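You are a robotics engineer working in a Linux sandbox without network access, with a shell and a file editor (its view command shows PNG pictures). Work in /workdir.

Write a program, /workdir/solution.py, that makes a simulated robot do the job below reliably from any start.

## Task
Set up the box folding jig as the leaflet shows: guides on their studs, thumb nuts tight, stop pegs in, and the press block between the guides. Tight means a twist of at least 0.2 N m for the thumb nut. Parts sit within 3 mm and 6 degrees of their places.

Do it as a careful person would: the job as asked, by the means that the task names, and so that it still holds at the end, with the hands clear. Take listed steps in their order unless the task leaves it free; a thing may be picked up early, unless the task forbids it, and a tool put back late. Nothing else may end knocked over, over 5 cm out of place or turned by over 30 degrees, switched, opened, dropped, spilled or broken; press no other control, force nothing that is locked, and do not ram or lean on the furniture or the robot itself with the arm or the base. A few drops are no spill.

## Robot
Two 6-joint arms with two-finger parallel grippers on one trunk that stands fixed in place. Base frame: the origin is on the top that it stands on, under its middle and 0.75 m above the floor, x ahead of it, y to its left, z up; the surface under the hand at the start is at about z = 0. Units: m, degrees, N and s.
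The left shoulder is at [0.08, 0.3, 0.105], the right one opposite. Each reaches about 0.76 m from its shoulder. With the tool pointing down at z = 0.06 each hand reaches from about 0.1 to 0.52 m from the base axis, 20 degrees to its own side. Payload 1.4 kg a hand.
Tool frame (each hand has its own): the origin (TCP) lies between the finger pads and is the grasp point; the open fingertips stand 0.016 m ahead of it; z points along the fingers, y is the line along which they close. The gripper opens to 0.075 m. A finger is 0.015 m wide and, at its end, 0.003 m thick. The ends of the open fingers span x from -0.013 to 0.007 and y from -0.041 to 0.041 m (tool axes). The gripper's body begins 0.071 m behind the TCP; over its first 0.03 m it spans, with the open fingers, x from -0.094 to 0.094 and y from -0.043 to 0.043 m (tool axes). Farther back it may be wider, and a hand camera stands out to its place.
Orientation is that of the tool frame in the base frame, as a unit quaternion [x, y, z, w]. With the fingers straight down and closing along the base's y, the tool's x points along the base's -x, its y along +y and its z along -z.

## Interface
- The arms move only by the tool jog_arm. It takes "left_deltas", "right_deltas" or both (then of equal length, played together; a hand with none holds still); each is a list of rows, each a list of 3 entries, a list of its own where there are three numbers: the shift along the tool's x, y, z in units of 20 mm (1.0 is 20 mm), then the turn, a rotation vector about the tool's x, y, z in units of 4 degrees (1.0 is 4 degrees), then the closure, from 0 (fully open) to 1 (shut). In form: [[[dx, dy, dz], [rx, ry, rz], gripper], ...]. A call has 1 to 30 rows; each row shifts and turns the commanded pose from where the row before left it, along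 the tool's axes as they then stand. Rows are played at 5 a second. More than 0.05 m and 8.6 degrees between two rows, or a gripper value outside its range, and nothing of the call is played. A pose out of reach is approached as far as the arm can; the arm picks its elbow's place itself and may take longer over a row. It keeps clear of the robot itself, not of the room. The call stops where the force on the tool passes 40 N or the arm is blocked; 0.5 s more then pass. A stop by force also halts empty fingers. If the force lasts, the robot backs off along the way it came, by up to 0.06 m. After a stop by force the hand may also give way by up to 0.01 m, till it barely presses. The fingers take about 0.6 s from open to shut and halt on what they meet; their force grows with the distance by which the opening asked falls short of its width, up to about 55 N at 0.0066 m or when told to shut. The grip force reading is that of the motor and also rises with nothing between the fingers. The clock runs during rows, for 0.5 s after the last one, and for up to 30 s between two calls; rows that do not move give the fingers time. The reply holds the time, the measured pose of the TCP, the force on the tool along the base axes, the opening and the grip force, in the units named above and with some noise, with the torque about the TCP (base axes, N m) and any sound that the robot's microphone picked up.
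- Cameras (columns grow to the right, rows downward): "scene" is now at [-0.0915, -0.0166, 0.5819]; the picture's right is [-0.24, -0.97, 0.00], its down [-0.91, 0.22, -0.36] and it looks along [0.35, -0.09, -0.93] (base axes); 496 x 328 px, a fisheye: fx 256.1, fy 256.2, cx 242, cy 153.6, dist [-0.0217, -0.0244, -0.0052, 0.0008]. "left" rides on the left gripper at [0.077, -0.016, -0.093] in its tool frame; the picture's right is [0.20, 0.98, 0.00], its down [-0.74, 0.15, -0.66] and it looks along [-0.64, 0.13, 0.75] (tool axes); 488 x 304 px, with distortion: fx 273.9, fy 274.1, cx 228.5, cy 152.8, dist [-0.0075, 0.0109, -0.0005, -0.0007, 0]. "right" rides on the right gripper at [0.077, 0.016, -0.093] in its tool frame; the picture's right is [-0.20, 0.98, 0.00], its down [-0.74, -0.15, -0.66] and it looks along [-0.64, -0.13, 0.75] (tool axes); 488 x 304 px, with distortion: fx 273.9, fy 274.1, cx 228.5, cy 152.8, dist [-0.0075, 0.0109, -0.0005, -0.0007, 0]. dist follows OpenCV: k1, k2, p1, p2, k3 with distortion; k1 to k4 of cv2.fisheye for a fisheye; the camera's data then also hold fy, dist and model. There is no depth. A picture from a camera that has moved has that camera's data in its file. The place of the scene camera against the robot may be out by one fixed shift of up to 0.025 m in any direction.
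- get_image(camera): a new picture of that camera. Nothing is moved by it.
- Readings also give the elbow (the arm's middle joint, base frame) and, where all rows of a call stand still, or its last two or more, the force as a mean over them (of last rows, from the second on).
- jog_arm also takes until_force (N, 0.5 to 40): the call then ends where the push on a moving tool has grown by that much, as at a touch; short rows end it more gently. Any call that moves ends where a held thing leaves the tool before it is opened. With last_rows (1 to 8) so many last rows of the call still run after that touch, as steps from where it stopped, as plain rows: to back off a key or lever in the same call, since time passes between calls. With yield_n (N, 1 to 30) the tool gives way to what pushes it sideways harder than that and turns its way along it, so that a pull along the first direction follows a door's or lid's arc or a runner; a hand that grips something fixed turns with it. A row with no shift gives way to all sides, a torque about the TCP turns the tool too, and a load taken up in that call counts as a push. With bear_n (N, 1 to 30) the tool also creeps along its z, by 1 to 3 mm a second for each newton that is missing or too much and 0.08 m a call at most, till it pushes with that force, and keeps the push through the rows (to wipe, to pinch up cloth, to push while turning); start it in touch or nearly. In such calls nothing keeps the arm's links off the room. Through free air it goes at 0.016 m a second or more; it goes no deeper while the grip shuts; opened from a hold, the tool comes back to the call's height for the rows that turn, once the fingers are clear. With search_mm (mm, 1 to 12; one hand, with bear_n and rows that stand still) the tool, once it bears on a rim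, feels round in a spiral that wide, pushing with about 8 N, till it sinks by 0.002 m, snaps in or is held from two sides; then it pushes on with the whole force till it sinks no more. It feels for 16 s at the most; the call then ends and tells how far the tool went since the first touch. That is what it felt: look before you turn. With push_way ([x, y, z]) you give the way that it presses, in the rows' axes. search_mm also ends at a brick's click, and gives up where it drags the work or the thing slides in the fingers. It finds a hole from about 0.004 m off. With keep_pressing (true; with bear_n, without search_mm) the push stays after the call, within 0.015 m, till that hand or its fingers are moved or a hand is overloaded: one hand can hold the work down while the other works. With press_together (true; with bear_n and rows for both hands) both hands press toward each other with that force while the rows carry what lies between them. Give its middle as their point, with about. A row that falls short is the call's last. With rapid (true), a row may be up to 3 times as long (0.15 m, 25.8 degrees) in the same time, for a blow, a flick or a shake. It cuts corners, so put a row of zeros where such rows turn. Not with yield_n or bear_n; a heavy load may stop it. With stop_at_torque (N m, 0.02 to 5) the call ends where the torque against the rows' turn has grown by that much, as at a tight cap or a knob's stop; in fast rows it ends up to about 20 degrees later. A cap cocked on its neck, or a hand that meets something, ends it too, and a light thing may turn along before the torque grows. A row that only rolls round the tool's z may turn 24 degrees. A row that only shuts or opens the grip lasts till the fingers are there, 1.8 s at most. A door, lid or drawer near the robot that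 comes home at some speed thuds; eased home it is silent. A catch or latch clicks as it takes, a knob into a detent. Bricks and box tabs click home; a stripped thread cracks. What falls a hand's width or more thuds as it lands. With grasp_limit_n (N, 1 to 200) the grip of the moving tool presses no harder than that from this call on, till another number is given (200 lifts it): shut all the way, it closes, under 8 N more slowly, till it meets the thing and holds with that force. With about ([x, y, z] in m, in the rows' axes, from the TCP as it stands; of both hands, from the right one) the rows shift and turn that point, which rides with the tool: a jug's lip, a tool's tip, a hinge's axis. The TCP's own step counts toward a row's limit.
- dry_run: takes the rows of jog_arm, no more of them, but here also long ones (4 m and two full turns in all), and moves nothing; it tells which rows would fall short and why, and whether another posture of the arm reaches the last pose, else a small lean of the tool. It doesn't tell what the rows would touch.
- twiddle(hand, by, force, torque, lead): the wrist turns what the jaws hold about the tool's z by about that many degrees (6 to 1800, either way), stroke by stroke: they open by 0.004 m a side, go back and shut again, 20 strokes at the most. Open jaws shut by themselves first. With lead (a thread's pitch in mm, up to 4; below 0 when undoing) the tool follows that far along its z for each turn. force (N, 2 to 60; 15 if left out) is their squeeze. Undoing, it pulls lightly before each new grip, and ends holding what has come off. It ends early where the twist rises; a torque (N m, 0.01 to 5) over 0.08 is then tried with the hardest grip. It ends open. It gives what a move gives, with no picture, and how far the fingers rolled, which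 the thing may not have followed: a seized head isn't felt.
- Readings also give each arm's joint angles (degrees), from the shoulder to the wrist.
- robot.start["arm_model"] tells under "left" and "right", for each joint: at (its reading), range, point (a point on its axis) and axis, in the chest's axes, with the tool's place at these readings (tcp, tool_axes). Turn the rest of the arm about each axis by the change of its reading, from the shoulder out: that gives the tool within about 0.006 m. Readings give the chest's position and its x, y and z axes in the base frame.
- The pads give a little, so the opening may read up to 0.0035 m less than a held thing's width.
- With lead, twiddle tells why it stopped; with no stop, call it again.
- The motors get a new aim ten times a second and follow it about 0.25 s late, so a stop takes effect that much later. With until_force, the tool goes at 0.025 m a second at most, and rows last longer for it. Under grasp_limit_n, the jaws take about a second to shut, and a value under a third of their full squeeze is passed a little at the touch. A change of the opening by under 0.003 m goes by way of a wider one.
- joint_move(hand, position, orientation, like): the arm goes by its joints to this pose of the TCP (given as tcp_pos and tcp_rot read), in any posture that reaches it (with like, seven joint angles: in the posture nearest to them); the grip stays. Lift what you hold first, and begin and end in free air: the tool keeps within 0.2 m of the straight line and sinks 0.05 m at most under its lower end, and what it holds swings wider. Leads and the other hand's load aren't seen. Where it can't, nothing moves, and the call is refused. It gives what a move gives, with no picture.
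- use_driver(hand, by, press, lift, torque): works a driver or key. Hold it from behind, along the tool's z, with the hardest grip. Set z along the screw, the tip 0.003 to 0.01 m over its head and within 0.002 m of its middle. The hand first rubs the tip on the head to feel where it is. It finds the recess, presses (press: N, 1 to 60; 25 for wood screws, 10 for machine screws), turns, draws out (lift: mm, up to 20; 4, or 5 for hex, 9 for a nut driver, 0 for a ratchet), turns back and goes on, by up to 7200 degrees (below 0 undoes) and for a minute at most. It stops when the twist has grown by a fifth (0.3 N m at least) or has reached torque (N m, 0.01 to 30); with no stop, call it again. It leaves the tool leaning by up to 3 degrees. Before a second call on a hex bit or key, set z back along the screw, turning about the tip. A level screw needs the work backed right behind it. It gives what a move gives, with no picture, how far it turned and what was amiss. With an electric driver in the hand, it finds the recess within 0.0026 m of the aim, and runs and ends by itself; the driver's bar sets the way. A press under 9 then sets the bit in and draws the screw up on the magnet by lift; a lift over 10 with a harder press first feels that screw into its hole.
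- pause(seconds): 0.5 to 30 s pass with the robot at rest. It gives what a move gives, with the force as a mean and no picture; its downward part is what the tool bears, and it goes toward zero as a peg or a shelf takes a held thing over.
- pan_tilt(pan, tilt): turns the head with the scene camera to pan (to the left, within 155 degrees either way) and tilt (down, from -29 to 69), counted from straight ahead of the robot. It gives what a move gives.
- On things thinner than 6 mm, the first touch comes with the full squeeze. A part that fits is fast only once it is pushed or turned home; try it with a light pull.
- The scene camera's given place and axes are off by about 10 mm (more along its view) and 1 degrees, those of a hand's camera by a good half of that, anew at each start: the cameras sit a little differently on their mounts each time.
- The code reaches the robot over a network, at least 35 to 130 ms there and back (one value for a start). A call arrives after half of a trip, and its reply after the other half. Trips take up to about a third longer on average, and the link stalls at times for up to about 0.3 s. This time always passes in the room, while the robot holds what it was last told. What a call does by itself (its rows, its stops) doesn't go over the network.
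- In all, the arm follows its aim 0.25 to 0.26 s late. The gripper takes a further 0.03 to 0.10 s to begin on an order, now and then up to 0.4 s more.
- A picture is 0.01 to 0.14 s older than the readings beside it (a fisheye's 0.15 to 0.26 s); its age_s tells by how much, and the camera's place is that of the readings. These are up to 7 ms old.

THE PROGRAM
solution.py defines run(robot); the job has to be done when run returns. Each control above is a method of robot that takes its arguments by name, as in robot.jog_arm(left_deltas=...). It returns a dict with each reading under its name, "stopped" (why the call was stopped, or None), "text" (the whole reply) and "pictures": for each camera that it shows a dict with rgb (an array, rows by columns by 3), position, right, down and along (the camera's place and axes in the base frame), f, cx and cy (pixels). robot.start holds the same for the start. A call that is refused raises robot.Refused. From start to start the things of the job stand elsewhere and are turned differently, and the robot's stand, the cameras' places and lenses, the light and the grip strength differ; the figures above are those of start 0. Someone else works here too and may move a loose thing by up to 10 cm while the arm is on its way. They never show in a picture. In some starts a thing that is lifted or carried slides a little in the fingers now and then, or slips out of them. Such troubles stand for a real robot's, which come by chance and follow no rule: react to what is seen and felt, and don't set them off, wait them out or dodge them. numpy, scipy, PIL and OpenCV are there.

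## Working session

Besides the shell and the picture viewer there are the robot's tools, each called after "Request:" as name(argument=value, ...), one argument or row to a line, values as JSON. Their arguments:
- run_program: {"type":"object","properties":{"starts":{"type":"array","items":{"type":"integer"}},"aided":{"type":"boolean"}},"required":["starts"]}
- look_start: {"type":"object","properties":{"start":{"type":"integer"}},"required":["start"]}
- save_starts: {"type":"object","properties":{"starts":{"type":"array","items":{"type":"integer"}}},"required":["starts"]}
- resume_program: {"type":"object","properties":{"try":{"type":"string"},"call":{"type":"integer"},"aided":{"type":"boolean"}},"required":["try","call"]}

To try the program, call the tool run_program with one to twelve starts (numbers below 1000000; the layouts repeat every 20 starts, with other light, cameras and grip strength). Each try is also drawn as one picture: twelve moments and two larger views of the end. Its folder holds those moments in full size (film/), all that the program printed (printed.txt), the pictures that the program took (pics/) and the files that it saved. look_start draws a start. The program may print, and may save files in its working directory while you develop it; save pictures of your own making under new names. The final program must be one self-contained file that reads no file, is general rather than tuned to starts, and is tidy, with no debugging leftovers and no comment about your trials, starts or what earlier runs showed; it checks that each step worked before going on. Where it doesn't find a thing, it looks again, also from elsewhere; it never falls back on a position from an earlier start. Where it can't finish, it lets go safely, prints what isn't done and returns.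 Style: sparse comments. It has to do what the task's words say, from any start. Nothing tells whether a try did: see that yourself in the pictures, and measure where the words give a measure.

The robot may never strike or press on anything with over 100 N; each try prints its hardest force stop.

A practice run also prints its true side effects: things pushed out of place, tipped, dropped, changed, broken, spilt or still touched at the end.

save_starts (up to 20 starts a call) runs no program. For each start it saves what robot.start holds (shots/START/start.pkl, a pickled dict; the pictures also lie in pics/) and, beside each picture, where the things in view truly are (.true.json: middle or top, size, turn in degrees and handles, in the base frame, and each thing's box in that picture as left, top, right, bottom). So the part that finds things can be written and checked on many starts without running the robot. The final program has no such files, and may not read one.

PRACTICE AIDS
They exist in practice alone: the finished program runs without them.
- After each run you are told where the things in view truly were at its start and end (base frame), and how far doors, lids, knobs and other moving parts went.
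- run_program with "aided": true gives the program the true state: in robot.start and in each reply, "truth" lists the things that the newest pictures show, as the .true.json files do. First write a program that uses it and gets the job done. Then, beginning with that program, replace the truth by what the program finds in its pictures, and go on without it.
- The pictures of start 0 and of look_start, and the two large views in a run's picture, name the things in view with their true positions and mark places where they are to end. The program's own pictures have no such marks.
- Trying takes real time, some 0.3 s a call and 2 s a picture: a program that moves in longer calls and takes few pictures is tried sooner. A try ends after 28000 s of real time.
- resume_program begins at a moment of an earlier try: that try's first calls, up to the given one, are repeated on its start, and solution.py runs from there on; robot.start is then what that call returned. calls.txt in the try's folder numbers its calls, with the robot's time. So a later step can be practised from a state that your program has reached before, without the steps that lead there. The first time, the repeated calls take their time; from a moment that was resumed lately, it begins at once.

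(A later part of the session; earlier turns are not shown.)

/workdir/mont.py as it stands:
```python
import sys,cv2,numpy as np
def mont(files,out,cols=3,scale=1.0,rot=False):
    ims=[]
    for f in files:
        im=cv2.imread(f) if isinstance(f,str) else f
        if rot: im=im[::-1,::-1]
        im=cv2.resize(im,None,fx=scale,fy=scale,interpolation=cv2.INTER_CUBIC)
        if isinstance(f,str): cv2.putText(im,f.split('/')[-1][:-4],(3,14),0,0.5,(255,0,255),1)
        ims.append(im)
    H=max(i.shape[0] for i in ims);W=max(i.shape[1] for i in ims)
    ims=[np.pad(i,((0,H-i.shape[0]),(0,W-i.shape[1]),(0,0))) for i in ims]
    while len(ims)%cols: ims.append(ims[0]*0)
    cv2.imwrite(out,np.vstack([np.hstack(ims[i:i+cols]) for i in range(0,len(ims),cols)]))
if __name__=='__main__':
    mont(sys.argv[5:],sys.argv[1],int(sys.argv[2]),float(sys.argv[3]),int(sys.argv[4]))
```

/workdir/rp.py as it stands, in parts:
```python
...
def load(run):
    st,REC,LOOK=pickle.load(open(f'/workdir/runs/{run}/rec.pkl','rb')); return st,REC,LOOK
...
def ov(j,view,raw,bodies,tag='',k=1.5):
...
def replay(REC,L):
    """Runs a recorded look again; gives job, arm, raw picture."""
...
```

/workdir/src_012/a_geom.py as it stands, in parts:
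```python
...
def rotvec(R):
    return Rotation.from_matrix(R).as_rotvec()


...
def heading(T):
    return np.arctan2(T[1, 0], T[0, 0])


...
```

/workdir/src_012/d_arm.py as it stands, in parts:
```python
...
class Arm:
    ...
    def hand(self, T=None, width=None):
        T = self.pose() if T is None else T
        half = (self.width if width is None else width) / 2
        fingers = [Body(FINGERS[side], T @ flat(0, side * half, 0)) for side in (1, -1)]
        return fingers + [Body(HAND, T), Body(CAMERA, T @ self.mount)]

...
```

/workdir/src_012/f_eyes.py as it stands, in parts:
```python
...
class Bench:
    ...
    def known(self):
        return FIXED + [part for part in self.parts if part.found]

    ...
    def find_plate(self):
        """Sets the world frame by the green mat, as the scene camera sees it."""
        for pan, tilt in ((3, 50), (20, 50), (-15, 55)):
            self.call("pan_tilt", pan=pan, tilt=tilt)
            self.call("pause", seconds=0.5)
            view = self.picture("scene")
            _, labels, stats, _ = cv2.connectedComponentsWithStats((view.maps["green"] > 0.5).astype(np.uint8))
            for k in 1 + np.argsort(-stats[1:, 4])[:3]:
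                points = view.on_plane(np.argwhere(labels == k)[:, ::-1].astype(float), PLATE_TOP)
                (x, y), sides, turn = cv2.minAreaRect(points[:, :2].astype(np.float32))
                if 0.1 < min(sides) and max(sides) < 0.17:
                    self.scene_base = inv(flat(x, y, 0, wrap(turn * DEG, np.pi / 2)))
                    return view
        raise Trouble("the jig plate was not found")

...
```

View /tmp/m.png

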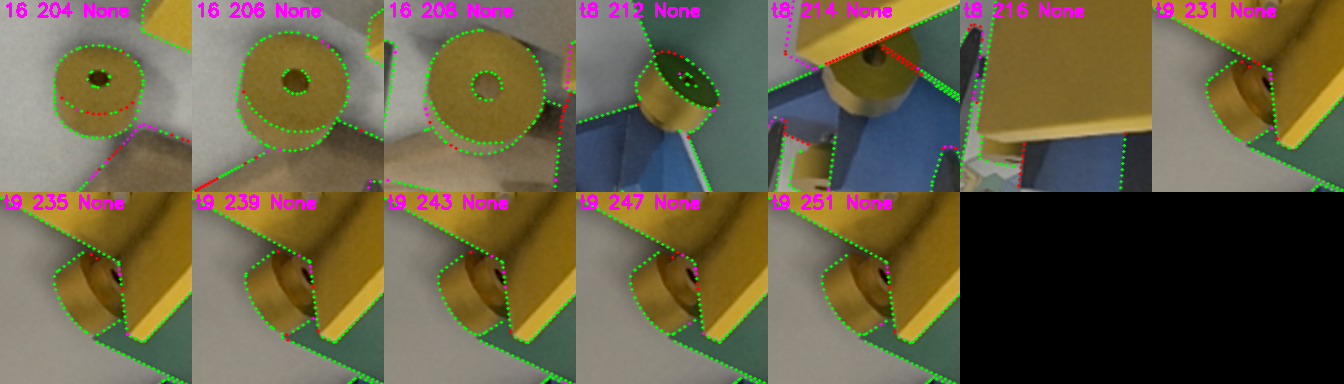

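```bash
cd /workdir && export OMP_NUM_THREADS=1 OPENBLAS_NUM_THREADS=1; python - <<'EOF'
import json,glob
for x in json.load(open(glob.glob('shots/0/pics/*scene.true.json')[0])) if glob.glob('shots/0/pics/*scene.true.json') else []:
    if isinstance(x,dict) and 'block' in x.get('name',''): print(x)
EOF
cat > a_.py <<'EOF'
from rp import *
ims=[]
for run in ('012_start0','012_start2','012_start6','012_start12','012_start14','012_start8'):
    st,REC,LOOK=load(run); P=[x for x in st['truth'] if x['name']=='jig plate'][0]['centre']
    for L in LOOK[-8:]:
        j,a,raw=replay(REC,L); b=j.parts[4]
        t=[x for x in REC[L[0]-1][2]['truth'] if 'block' in x['name']]
        if not t or b not in j.tally: continue
        tc=np.array(t[0]['centre'])-[P[0],P[1],0]
        print(run[-2:],L[0],'held' if a.held else '    ','est',b.centre*1000,'true',tc*1000,'d',(b.centre-tc)*1000,'tilt',np.degrees(rotvec(b.T[:3,:3]@rot(-Z*heading(b.T))))[:2],t[0]['tilt'],'cam',(j.view.T[:3,3]*1000).round(0),j.tally[b])
        if run[-1] in '06' and L in (LOOK[-1],LOOK[-3]): ims.append(ov(j,j.view,raw,j.known()+a.hand()[:2],run+' %d'%L[0]))
print(t[0])
mont(ims,'/tmp/m.png',2)
EOF
python a_.py | sed 's/np.int64//g'
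```

```text
t0 425      est [  70.45 -260.61   41.09] true [  70. -260.   41.] d [ 0.45 -0.61  0.09] tilt [-0.1  -0.35] 0 cam [ -48. -242.  163.] [(152), (145)]
t0 427      est [  70.69 -260.56   41.24] true [  70. -260.   41.] d [ 0.69 -0.56  0.24] tilt [-0.12 -0.11] 0 cam [ -48. -243.  128.] [(207), (176)]
t0 430 held est [ -4.28   1.97 110.14] true [ -5.   2. 111.] d [ 0.72 -0.03 -0.86] tilt [ 0.45 -0.12] 0 cam [-123.   19.  197.] [(206), (185)]
t0 433 held est [ -2.34  -1.18 100.47] true [ -3.  -1. 101.] d [ 0.66 -0.18 -0.53] tilt [-0.6   0.48] 1 cam [-120.   19.  189.] [(208), (184)]
t0 436 held est [  0.62   0.02 100.82] true [  0.   0. 101.] d [ 0.62  0.02 -0.18] tilt [-0.5  -0.25] 0 cam [-118.   20.  188.] [(208), (186)]
t0 440 held est [-0.55  0.25 58.65] true [-2.  0. 58.] d [1.45 0.25 0.65] tilt [-0.4   0.66] 1 cam [-118.   20.  147.] [(201), (159)]
t0 446      est [ 0.41 -1.66 51.35] true [-2. -1. 53.] d [ 2.41 -0.66 -1.65] tilt [0.03 0.08] 0 cam [-118.   20.  172.] [(157), (138)]
t0 447      est [ 0.1  -1.55 51.62] true [-2. -1. 53.] d [ 2.1  -0.55 -1.38] tilt [-0.05  0.12] 0 cam [-118.   20.  172.] [(159), (147)]
t2 420      est [  71.44 -260.65   40.7 ] true [  70. -260.   41.] d [ 1.44 -0.65 -0.3 ] tilt [-0.22 -0.32] 0 cam [ -46. -251.  153.] [(146), (130)]
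t2 423      est [  71.53 -260.61   40.91] true [  70. -260.   41.] d [ 1.53 -0.61 -0.09] tilt [-0.07 -0.03] 0 cam [ -45. -249.  121.] [(198), (166)]
t2 425      est [  71.77 -260.71   41.04] true [  70. -260.   41.] d [ 1.77 -0.71  0.04] tilt [-0.04  0.02] 0 cam [ -41. -249.  121.] [(199), (172)]
t2 428 held est [ -5.03   1.63 112.31] true [ -8.   3. 112.] d [ 2.97 -1.37  0.31] tilt [-0.09  0.45] 1 cam [-117.   12.  193.] [(188), (169)]
t2 431 held est [-1.79  1.7  97.23] true [-3.  2. 98.] d [ 1.21 -0.3  -0.77] tilt [-0.68  0.31] 1 cam [-114.   13.  179.] [(190), (167)]
t2 435 held est [-0.76 -0.83 54.32] true [-3. -1. 55.] d [ 2.24  0.17 -0.68] tilt [-0.24  1.13] 1 cam [-113.   12.  137.] [(185), (152)]
t2 440      est [ 0.31 -1.48 51.54] true [-2. -1. 53.] d [ 2.31 -0.48 -1.46] tilt [0.18 0.21] 0 cam [-111.   13.  166.] [(144), (119)]
t2 441      est [-0.37 -1.35 52.05] true [-2. -1. 53.] d [ 1.63 -0.35 -0.95] tilt [0.11 0.23] 0 cam [-111.   13.  166.] [(146), (129)]
t6 442      est [  70.47 -260.79   41.27] true [  70. -260.   41.] d [ 0.47 -0.79  0.27] tilt [ 0.32 -0.04] 0 cam [ 93. -38. 167.] [(96), (87)]
t6 445      est [  70.7  -260.79   40.84] true [  70. -260.   41.] d [ 0.7  -0.79 -0.16] tilt [-0.16 -0.23] 0 cam [ -28. -243.  167.] [(137), (131)]
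t6 447      est [  70.39 -260.9    40.94] true [  70. -260.   41.] d [ 0.39 -0.9  -0.06] tilt [ 0.03 -0.17] 0 cam [ -28. -244.  131.] [(169), (146)]
t6 450 held est [ -2.89   4.35 112.15] true [ -4.   4. 113.] d [ 1.11  0.35 -0.85] tilt [ 0.52 -0.23] 1 cam [-102.   18.  203.] [(182), (164)]
t6 453 held est [-0.06  0.12 96.98] true [-1.  1. 97.] d [ 0.94 -0.88 -0.02] tilt [-0.02  0.27] 1 cam [-98.  17. 188.] [(181), (159)]
t6 457 held est [ 0.2  -0.28 56.63] true [-1.  0. 57.] d [ 1.2  -0.28 -0.37] tilt [-0.67  0.88] 1 cam [-97.  17. 149.] [(178), (142)]
t6 460      est [ 0.74 -0.78 51.42] true [-1. -1. 53.] d [ 1.74  0.22 -1.58] tilt [-0.05  0.28] 0 cam [-97.  17. 177.] [(135), (117)]
t6 461      est [ 0.46 -0.68 51.82] true [-1. -1. 53.] d [ 1.46  0.32 -1.18] tilt [-0.04  0.3 ] 0 cam [-97.  17. 177.] [(139), (127)]
12 463      est [  70.18 -261.21   40.98] true [  70. -260.   41.] d [ 0.18 -1.21 -0.02] tilt [-0.04  0.01] 0 cam [   8. -128.  136.] [(36), (32)]
12 466      est [  69.64 -261.02   41.08] true [  70. -260.   41.] d [-0.36 -1.02  0.08] tilt [ 0.06 -0.19] 0 cam [ -24. -239.  158.] [(148), (140)]
12 469      est [  69.83 -260.62   40.99] true [  70. -260.   41.] d [-0.17 -0.62 -0.01] tilt [-0.08 -0.15] 0 cam [ -24. -238.  128.] [(171), (151)]
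12 472 held est [ -2.95   1.55 110.66] true [ -4.   2. 112.] d [ 1.05 -0.45 -1.34] tilt [-0.53  0.65] 1 cam [-96.  24. 199.] [(184), (166)]
12 475 held est [ 0.11  0.15 96.19] true [-1.  0. 97.] d [ 1.11  0.15 -0.81] tilt [-0.55  0.5 ] 1 cam [-93.  24. 185.] [(185), (166)]
12 479 held est [ 0.43 -0.86 60.93] true [-1. -1. 62.] d [ 1.43  0.14 -1.07] tilt [-0.24  0.39] 0 cam [-93.  23. 149.] [(176), (155)]
12 483      est [-0.73 -0.49 52.13] true [-2.  0. 53.] d [ 1.27 -0.49 -0.87] tilt [0.03 0.22] 0 cam [-93.  24. 171.] [(140), (121)]
12 484      est [-0.92 -0.43 52.33] true [-2.  0. 53.] d [ 1.08 -0.43 -0.67] tilt [0.01 0.21] 0 cam [-93.  24. 172.] [(140), (125)]
14 397      est [  71.55 -261.57   40.68] true [  70. -260.   41.] d [ 1.55 -1.57 -0.32] tilt [ 0.36 -0.  ] 0 cam [ -59. -243.  101.] [(206), (172)]
14 400 held est [ -3.73   4.89 110.46] true [ -7.   6. 111.] d [ 3.27 -1.11 -0.54] tilt [-0.09  0.95] 1 cam [-134.   22.  173.] [(200), (179)]
14 403 held est [-1.88  0.41 93.09] true [-3.  1. 93.] d [ 1.12 -0.59  0.09] tilt [-0.86  0.34] 1 cam [-132.   18.  155.] [(205), (178)]
14 407 held est [-1.53  2.06 57.32] true [-3.  3. 58.] d [ 1.47 -0.94 -0.68] tilt [-0.31  0.53] 1 cam [-131.   18.  120.] [(196), (151)]
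14 411 held est [ 1.35 -0.99 58.1 ] true [ 0.  0. 59.] d [ 1.35 -0.99 -0.9 ] tilt [-1.01 -0.02] 1 cam [-130.   16.  119.] [(202), (164)]
14 415 held est [-0.51  0.52 57.  ] true [-2.  1. 58.] d [ 1.49 -0.48 -1.  ] tilt [-0.63  0.37] 1 cam [-130.   17.  119.] [(203), (166)]
14 419      est [-0.09 -0.   52.06] true [-2.  0. 53.] d [ 1.91 -0.   -0.94] tilt [0.08 0.19] 0 cam [-128.   20.  148.] [(141), (122)]
14 420      est [-0.37  0.17 52.18] true [-2.  0. 53.] d [ 1.63  0.17 -0.82] tilt [0.07 0.13] 0 cam [-128.   20.  148.] [(142), (126)]
t8 429      est [  70.59 -260.42   41.03] true [  70. -260.   41.] d [ 0.59 -0.42  0.03] tilt [-0.22 -0.18] 0 cam [ -45. -249.  171.] [(140), (135)]
t8 431      est [  70.27 -260.75   41.06] true [  70. -260.   41.] d [ 0.27 -0.75  0.06] tilt [ 0.06 -0.03] 0 cam [ -44. -247.  139.] [(172), (158)]
t8 434 held est [ -4.04   3.83 114.81] true [ -5.   3. 116.] d [ 0.96  0.83 -1.19] tilt [ 0.96 -1.07] 1 cam [-121.   13.  212.] [(175), (157)]
t8 436 held est [ -0.36  -1.06 101.05] true [ -1.  -1. 102.] d [ 0.64 -0.06 -0.95] tilt [0.15 0.55] 0 cam [-114.   12.  201.] [(177), (160)]
t8 440 held est [ 2.23 -1.15 53.24] true [ 1. -1. 54.] d [ 1.23 -0.15 -0.76] tilt [-0.67  0.48] 1 cam [-112.   13.  153.] [(176), (152)]
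t8 444 held est [ 0.54 -0.09 52.95] true [-1.  0. 54.] d [ 1.54 -0.09 -1.05] tilt [-0.39  0.99] 1 cam [-113.   14.  154.] [(174), (148)]
t8 450      est [ 0.88 -0.43 51.12] true [-2.  0. 53.] d [ 2.88 -0.43 -1.88] tilt [-0.03  0.36] 0 cam [-113.   14.  185.] [(136), (126)]
t8 451      est [ 0.4  -0.4  51.62] true [-2.  0. 53.] d [ 2.4  -0.4  -1.38] tilt [0.03 0.33] 0 cam [-113.   14.  186.] [(137), (125)]
{'name': 'wooden press block', 'centre': [0.363, 0.055, 0.053], 'size': [0.137, 0.119, 0.066], 'yaw': -89.0, 'tilt': 0, 'foot_top_z': [0.02, 0.086]}
```

View /tmp/m.png

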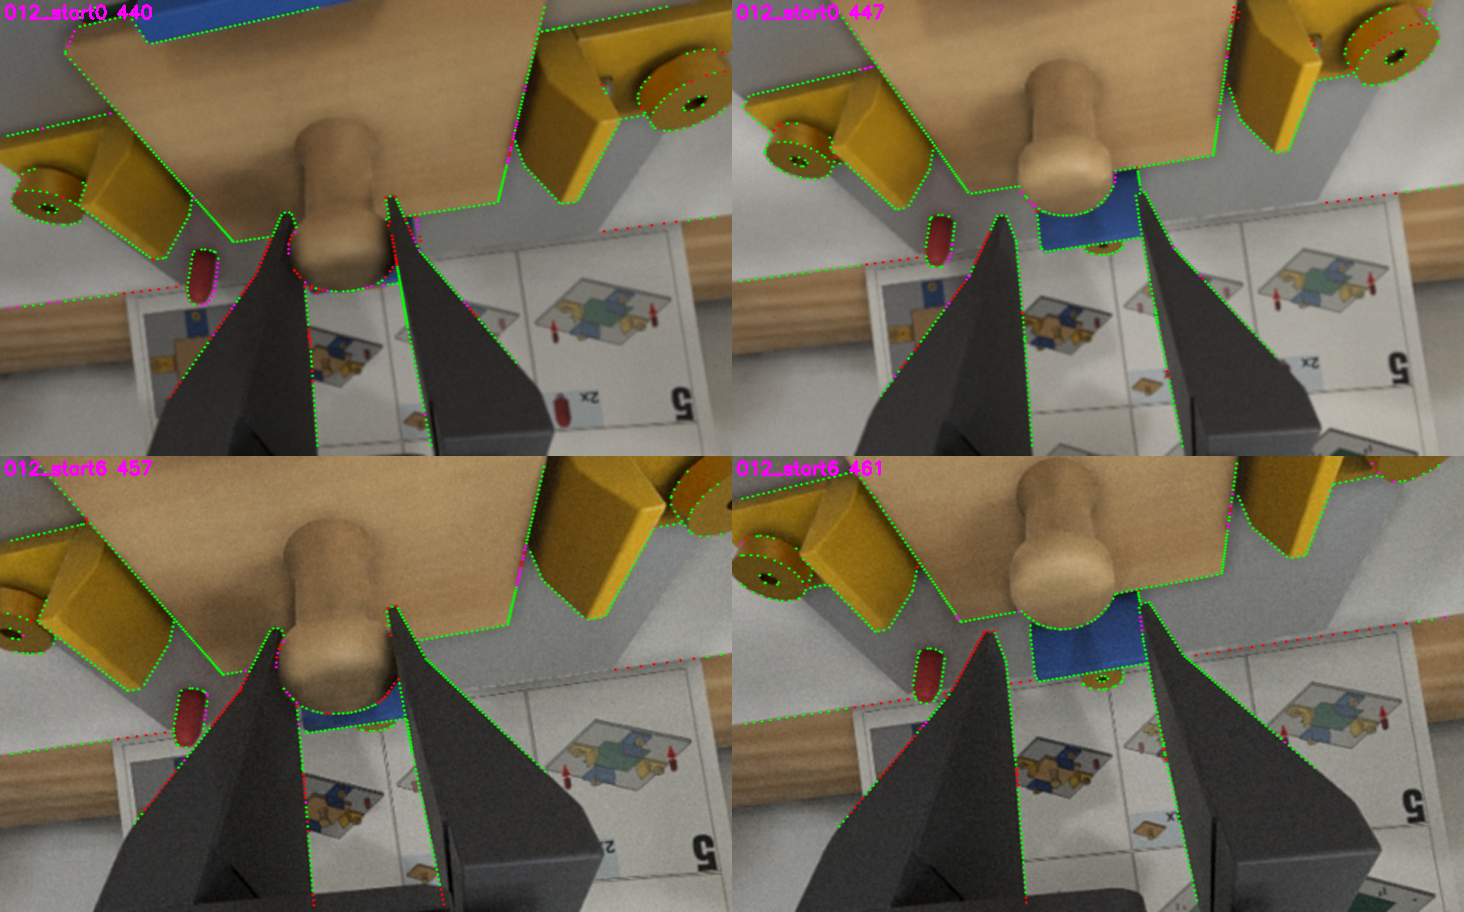

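```bash
cd /workdir && wc -l src/*.py && cat src/a_geom.py src/b_shapes.py
```

```text
  141 src/a_geom.py
  152 src/b_shapes.py
  331 src/c_vision.py
  229 src/d_arm.py
  120 src/e_plan.py
  229 src/f_eyes.py
  259 src/g_moves.py
  311 src/h_job.py
 1772 total
from contextlib import suppress

import cv2
import numpy as np
from scipy.linalg import block_diag
from scipy.spatial import ConvexHull
from scipy.spatial.transform import Rotation

MM = 0.001
DEG = np.pi / 180
X, Y, Z = np.eye(3)
DOWN = np.diag([-1.0, 1.0, -1.0])


# ---------------------------------------------------------------- geometry

def rot(v):
    return cv2.Rodrigues(np.asarray(v, float))[0]


def rotvec(R):
    return Rotation.from_matrix(R).as_rotvec()


def frame(R=np.eye(3), p=(0, 0, 0)):
    T = np.eye(4)
    T[:3, :3], T[:3, 3] = R, p
    return T


def flat(x, y, z, yaw=0.0):
    return frame(rot(Z * yaw), (x, y, z))


def inv(T):
    return frame(T[:3, :3].T, -T[:3, :3].T @ T[:3, 3])


def apply(T, points):
    return np.asarray(points, float) @ T[:3, :3].T + T[:3, 3]


def moved(T, d):
    """Shift by d[:3] and turn by d[3:] about the frame's origin, along the outer axes."""
    return frame(rot(d[3:]) @ T[:3, :3], T[:3, 3] + d[:3])


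def offset(A, B):
    """The d with moved(B, d) == A."""
    return np.r_[A[:3, 3] - B[:3, 3], rotvec(A[:3, :3] @ B[:3, :3].T)]


def shifted(T, v):
    return frame(T[:3, :3], T[:3, 3] + v)


def heading(T):
    return np.arctan2(T[1, 0], T[0, 0])


def wrap(a, period=2 * np.pi):
    return (a + period / 2) % period - period / 2


def norm(v):
    return np.linalg.norm(v, axis=-1)


def unit(v):
    return v / (norm(v)[..., None] + 1e-12)


def angle(a, b):
    return np.arccos(np.clip(a @ b, -1, 1))


def skew(v):
    return np.cross(np.eye(3), v)


def spread(*sigmas):
    """A pose's covariance from deviations in mm (three) and degrees (three)."""
    return np.diag(np.multiply(sigmas, np.repeat([MM, DEG], 3)) ** 2)


def turned(cov, T):
    """A covariance along the axes of T, expressed along the outer axes."""
    axes = np.kron(np.eye(2), T[:3, :3])
    return axes @ cov @ axes.T


def carried(arm):
    """How a small motion of a frame moves another that is fixed to it at the distance arm."""
    return np.block([[np.eye(3), -skew(arm)], [np.zeros((3, 3)), np.eye(3)]])


class Piece:
    """A convex solid, given by its corners in mm."""

    def __init__(self, corners, colour=None):
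        self.points = np.asarray(corners, float) * MM
        self.colour = colour
        hull = ConvexHull(self.points)
        self.facets = hull.equations
        self.planes = self.facets[np.unique(np.round(self.facets, 6), axis=0, return_index=True)[1]]
        self.edges = np.array([(*np.delete(s, k), f, g) for f, s in enumerate(hull.simplices)
                               for k, g in enumerate(hull.neighbors[f])
                               if f < g and self.facets[f, :3] @ self.facets[g, :3] < 1 - 1e-8])
        self.centre = (self.points.min(0) + self.points.max(0)) / 2
        self.radius = norm(self.points - self.centre).max()

    def hit(self, origin, rays):
        """Distance along each ray to the solid, inf where it misses."""
        out = np.full(len(rays), np.inf)
        to = self.centre - origin
        near = np.flatnonzero(to @ to - (rays @ to) ** 2 < self.radius ** 2)
        if len(near):
            rate = rays[near] @ self.planes[:, :3].T
            rate[np.abs(rate) < 1e-12] = 1e-12
            t = -(self.planes[:, :3] @ origin + self.planes[:, 3]) / rate
            enter = np.where(rate < 0, t, 0).max(1)
            leave = np.where(rate > 0, t, np.inf).min(1)
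            out[near] = np.where(enter < leave, enter, np.inf)
        return out

    def gap(self, points):
        """A lower bound of the points' distance from the solid; negative inside."""
        return (points @ self.planes[:, :3].T + self.planes[:, 3]).max(1)


def box(x0, x1, y0, y1, z0, z1):
    return [(x, y, z) for x in (x0, x1) for y in (y0, y1) for z in (z0, z1)]


def lathe(profile, x=0.0, y=0.0, sides=20):
    a = np.arange(sides) * 2 * np.pi / sides
    return np.vstack([np.c_[x + r * np.cos(a), y + r * np.sin(a), np.full(sides, z)] for r, z in profile])


def extrude(profile, width):
    return [(x, y, z) for y in (-width / 2, width / 2) for x, z in profile]
from a_geom import *  # build: drop


# ---------------------------------------------------------------- the things
# The world frame lies on the table under the middle of the plate, x away from the robot.

BOARD_TOP, PLATE_TOP = 8 * MM, 20 * MM
STUDS = {"near": (-114.5, 0, np.pi), "far": (114.5, 0, 0.0),
         "left": (0, 123.5, np.pi / 2), "right": (0, -123.5, -np.pi / 2)}
PEG_HOLES = {"near left": (-96, 105), "far right": (96, -105)}
HOLDER, HOLDER_HOLES = (-130, -100, -312, -208), [(-115, -227), (-115, -293)]
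THREAD_TOP, NUT_SEAT, PITCH = 34 * MM, 28 * MM, 1 * MM


class Shape:
    """Convex pieces, rims of holes, the period of the turn about z and the ways to lie at rest."""

    def __init__(self, colour, pieces, rims=(), period=2 * np.pi, rests=()):
        self.colour, self.pieces, self.rims, self.period = colour, pieces, rims, period
        self.points = np.vstack([piece.points for piece in pieces])
        self.centre = (self.points.min(0) + self.points.max(0)) / 2
        self.radius = norm(self.points - self.centre).max()
        self.rests = [np.eye(3), *rests]
        edges = [piece.points[piece.edges[:, :2]] for piece in pieces]
        skin = np.vstack([np.linspace(a, b, int(norm(b - a) / (3 * MM)) + 2) for a, b in np.vstack(edges)])
        self.skin = skin[np.unique(np.round(skin / (2.5 * MM)), axis=0, return_index=True)[1]]


class Body:
    """A thing at a pose.

    found: the pose is known; close: from a hand's camera; seen: in its last picture; home: the pose in its place.
    """

    def __init__(self, shape, T=np.eye(4), name=""):
        self.shape, self.T, self.name = shape, T, name
        self.found = self.close = self.seen = self.tight = False
        self.place = self.home = self.turns = None

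    @property
    def centre(self):
        return apply(self.T, self.shape.centre)

    @property
    def mirrors(self):
        """Whether this is a nut whose polished side takes on the colour of the mat or a blue guide."""
        return self.shape is NUT and abs(self.T[0, 3]) < 0.15 and abs(self.T[1, 3]) < 0.075 and self.T[2, 2] > 0.9

    @property
    def coloured(self):
        return [NUT_FACE] if self.mirrors else [piece for piece in self.shape.pieces if piece.colour]


def ring(x, y, z, r, facing=1):
    return lathe([(r, z)], x, y, 16) * MM, facing


def guide(colour, width):
    """Its origin lies under the stud's hole, its wall toward -x."""
    foot = extrude([(-51, 0), (15.6, 0), (15.6, 8.5), (-51, 8.5)], width - 0.02)
    wall = extrude([(-52, 0), (-38.4, 0), (-38.4, 44.2), (-44.3, 44.2), (-52, 24.2)], width)
    return Shape(colour, [Piece(foot, colour), Piece(wall, colour)], [ring(0, 0, 8.5, 3.6), ring(-23.9, 0, 8.5, 3.5)],
                 rests=[rot(X * np.pi / 2), rot(-X * np.pi / 2), rot(-Y * np.pi / 2)])


def finger(side):
    """In the tool frame, with the jaws shut."""
    levels = [(12.9, 12.3, 6.4, 6.9, -5.4, -0.3, 2.65), (-14.1, -14.1, 6.4, 7.2, -28.4, 0.5, 7.16),
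              (-50, -50, 8.4, 7, -61, 2.95, 22.4), (-71, -71, 9, 7, -70, 4.7, 26)]
    cuts = np.array([[(a, inner, z), (b, outer, z), (c, inner, back), (c, outer, back)]
                     for z, back, a, b, c, inner, outer in levels]) * (1, side, 1)
    return Shape("dark", [Piece(np.vstack(cuts[k:k + 2]), "dark" if k < 2 else None) for k in range(3)])


GUIDES = {"blue": guide("blue", 57.5), "yellow": guide("yellow", 41.6)}
NUT = Shape("yellow", [Piece(lathe([(12.8, 5.5), (12.8, 16.5)], sides=24), "yellow"),
                       Piece(lathe([(8, 0), (8, 5.6)], sides=12))],
            [ring(0, 0, 16.5, 3.27), ring(0, 0, 16.5, 12.8), ring(0, 0, 0, 3.27, -1), ring(0, 0, 0, 8, -1)],
            period=0, rests=[rot(Y * np.pi / 2), rot(Y * np.pi)])
NUT_FACE = Piece(lathe([(12.6, 16.3), (12.6, 16.5)], sides=24), "yellow")
PEG = Shape("red", [Piece(lathe([(8, 0.4), (8, 24.3), (5.3, 32)]), "red"),
                    Piece(lathe([(3, -9), (4, -7), (4, 0.5)], sides=10))], period=0, rests=[rot(Y * np.pi / 2)])
BLOCK = Shape("wood", [Piece(box(-58.2, 58.2, -67.8, 67.8, 0, 12.1), "wood"), Piece(lathe([(11, 12), (11, 50)])),
                       Piece(lathe([(11, 48), (18, 55), (18, 60.3), (14, 66)]), "wood")], period=np.pi)
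FINGERS = {side: finger(side) for side in (1, -1)}
HAND = Shape("dark", [Piece(box(-94, 15, -52, 52, -130, -71))])
CAMERA = Shape("dark", [Piece(box(-17, 17, -17, 17, -28, 5))])

BOARD = Body(Shape("grey", [Piece(box(-160, 160, -370, 370, 0, 8), "grey")]), name="board")
PLATE = Body(Shape("steel", [Piece(box(-134.5, 134.5, -143.5, 143.5, 8, 20))],
                   [ring(x, y, 20, 4.5) for x, y in PEG_HOLES.values()]), name="plate")
MAT = Body(Shape("green", [Piece(box(-60.1, 60.1, -69.1, 69.1, 20.2, 20.4), "green")]), name="mat")
PINS = Body(Shape("steel", [Piece(lathe([(3, 20), (3, top)], x - back * np.cos(a), y - back * np.sin(a), 8))
                            for x, y, a in STUDS.values() for back, top in ((0, 41), (24, 32))]), name="studs")
RACK = Body(Shape("white", [Piece(box(*HOLDER, 8, 20))], [ring(x, y, 20, 4.5) for x, y in HOLDER_HOLES]), name="holder")
TABLE = Body(Shape("table", [Piece(box(-300, 300, -500, 500, -20, 0))]), name="table")
LEAFLET = Body(Shape("paper", [Piece(extrude([(160, 0), (353, 265), (353, 0)], 420))]), name="leaflet")
FIXED = [BOARD, PLATE, MAT, PINS, RACK]


def ground(x, y):
    """The height of the fixed surface at a place."""
    x, y = x / MM, y / MM
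    if (abs(x) < 134.5 and abs(y) < 143.5) or (HOLDER[0] < x < HOLDER[1] and HOLDER[2] < y < HOLDER[3]):
        return PLATE_TOP
    return BOARD_TOP if abs(x) < 160 and abs(y) < 370 else 0.0


def resting(shape, R, x, y):
    """The pose of a thing turned by R that rests with its middle at x, y."""
    T = frame(R, np.r_[x, y, 0] - R @ shape.centre)
    plugged = shape is PEG and R[2, 2] > 0.9
    T[2, 3] = ground(x, y) - (0 if plugged else (shape.points @ R[2]).min())
    return T


def settled(shape, T):
    """The pose at rest that T is close to; T itself if there is none."""
    for rest in shape.rests:
        rested = resting(shape, rot(np.cross(T[:3, :3] @ rest[2], Z)) @ T[:3, :3], *apply(T, shape.centre)[:2])
        if angle(T[2, :3], rest[2]) < 4 * DEG and abs(rested[2, 3] - T[2, 3]) < 3 * MM:
            return rested
    return T


class Place:
    """Where a thing is to go; its point tip has to be aimed when the thing is at each of the entries above it."""

    def __init__(self, name, shape, T, entries=(), tip=0.0):
        self.name, self.shape, self.T, self.tip = name, shape, T, Z * tip * MM
        self.entries = [entry * MM for entry in entries]
        self.entry = max(self.entries, default=0.0)

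    def has(self, part):
        d = offset(part.T, self.T)
        turn = wrap(d[5], self.shape.period) if self.shape.period else 0.0
        if self.shape is NUT:
            d[2] = max(d[2], 0)
        return (part.shape is self.shape and norm(d[:2]) < (2 if self.shape is BLOCK else 2.8) * MM
                and abs(d[2]) < 2.8 * MM and angle(part.T[:3, 2], Z) < 6 * DEG and abs(turn) < 6 * DEG)


def peg_hole(name, x, y):
    return Place(name, PEG, flat(x * MM, y * MM, PLATE_TOP), [9], -9)


PLACES = ([Place(side + " guide", GUIDES["yellow" if y else "blue"], flat(x * MM, y * MM, PLATE_TOP, yaw), [21])
           for side, (x, y, yaw) in STUDS.items()]
          + [Place(side + " thumb nut", NUT, flat(STUDS[side][0] * MM, STUDS[side][1] * MM, THREAD_TOP), [7])
             for side in ("far", "left", "near", "right")]
          + [peg_hole(side + " stop peg", x, y) for side, (x, y) in PEG_HOLES.items()]
          + [Place("press block", BLOCK, flat(0, 0, PLATE_TOP), [46, 6])])
```

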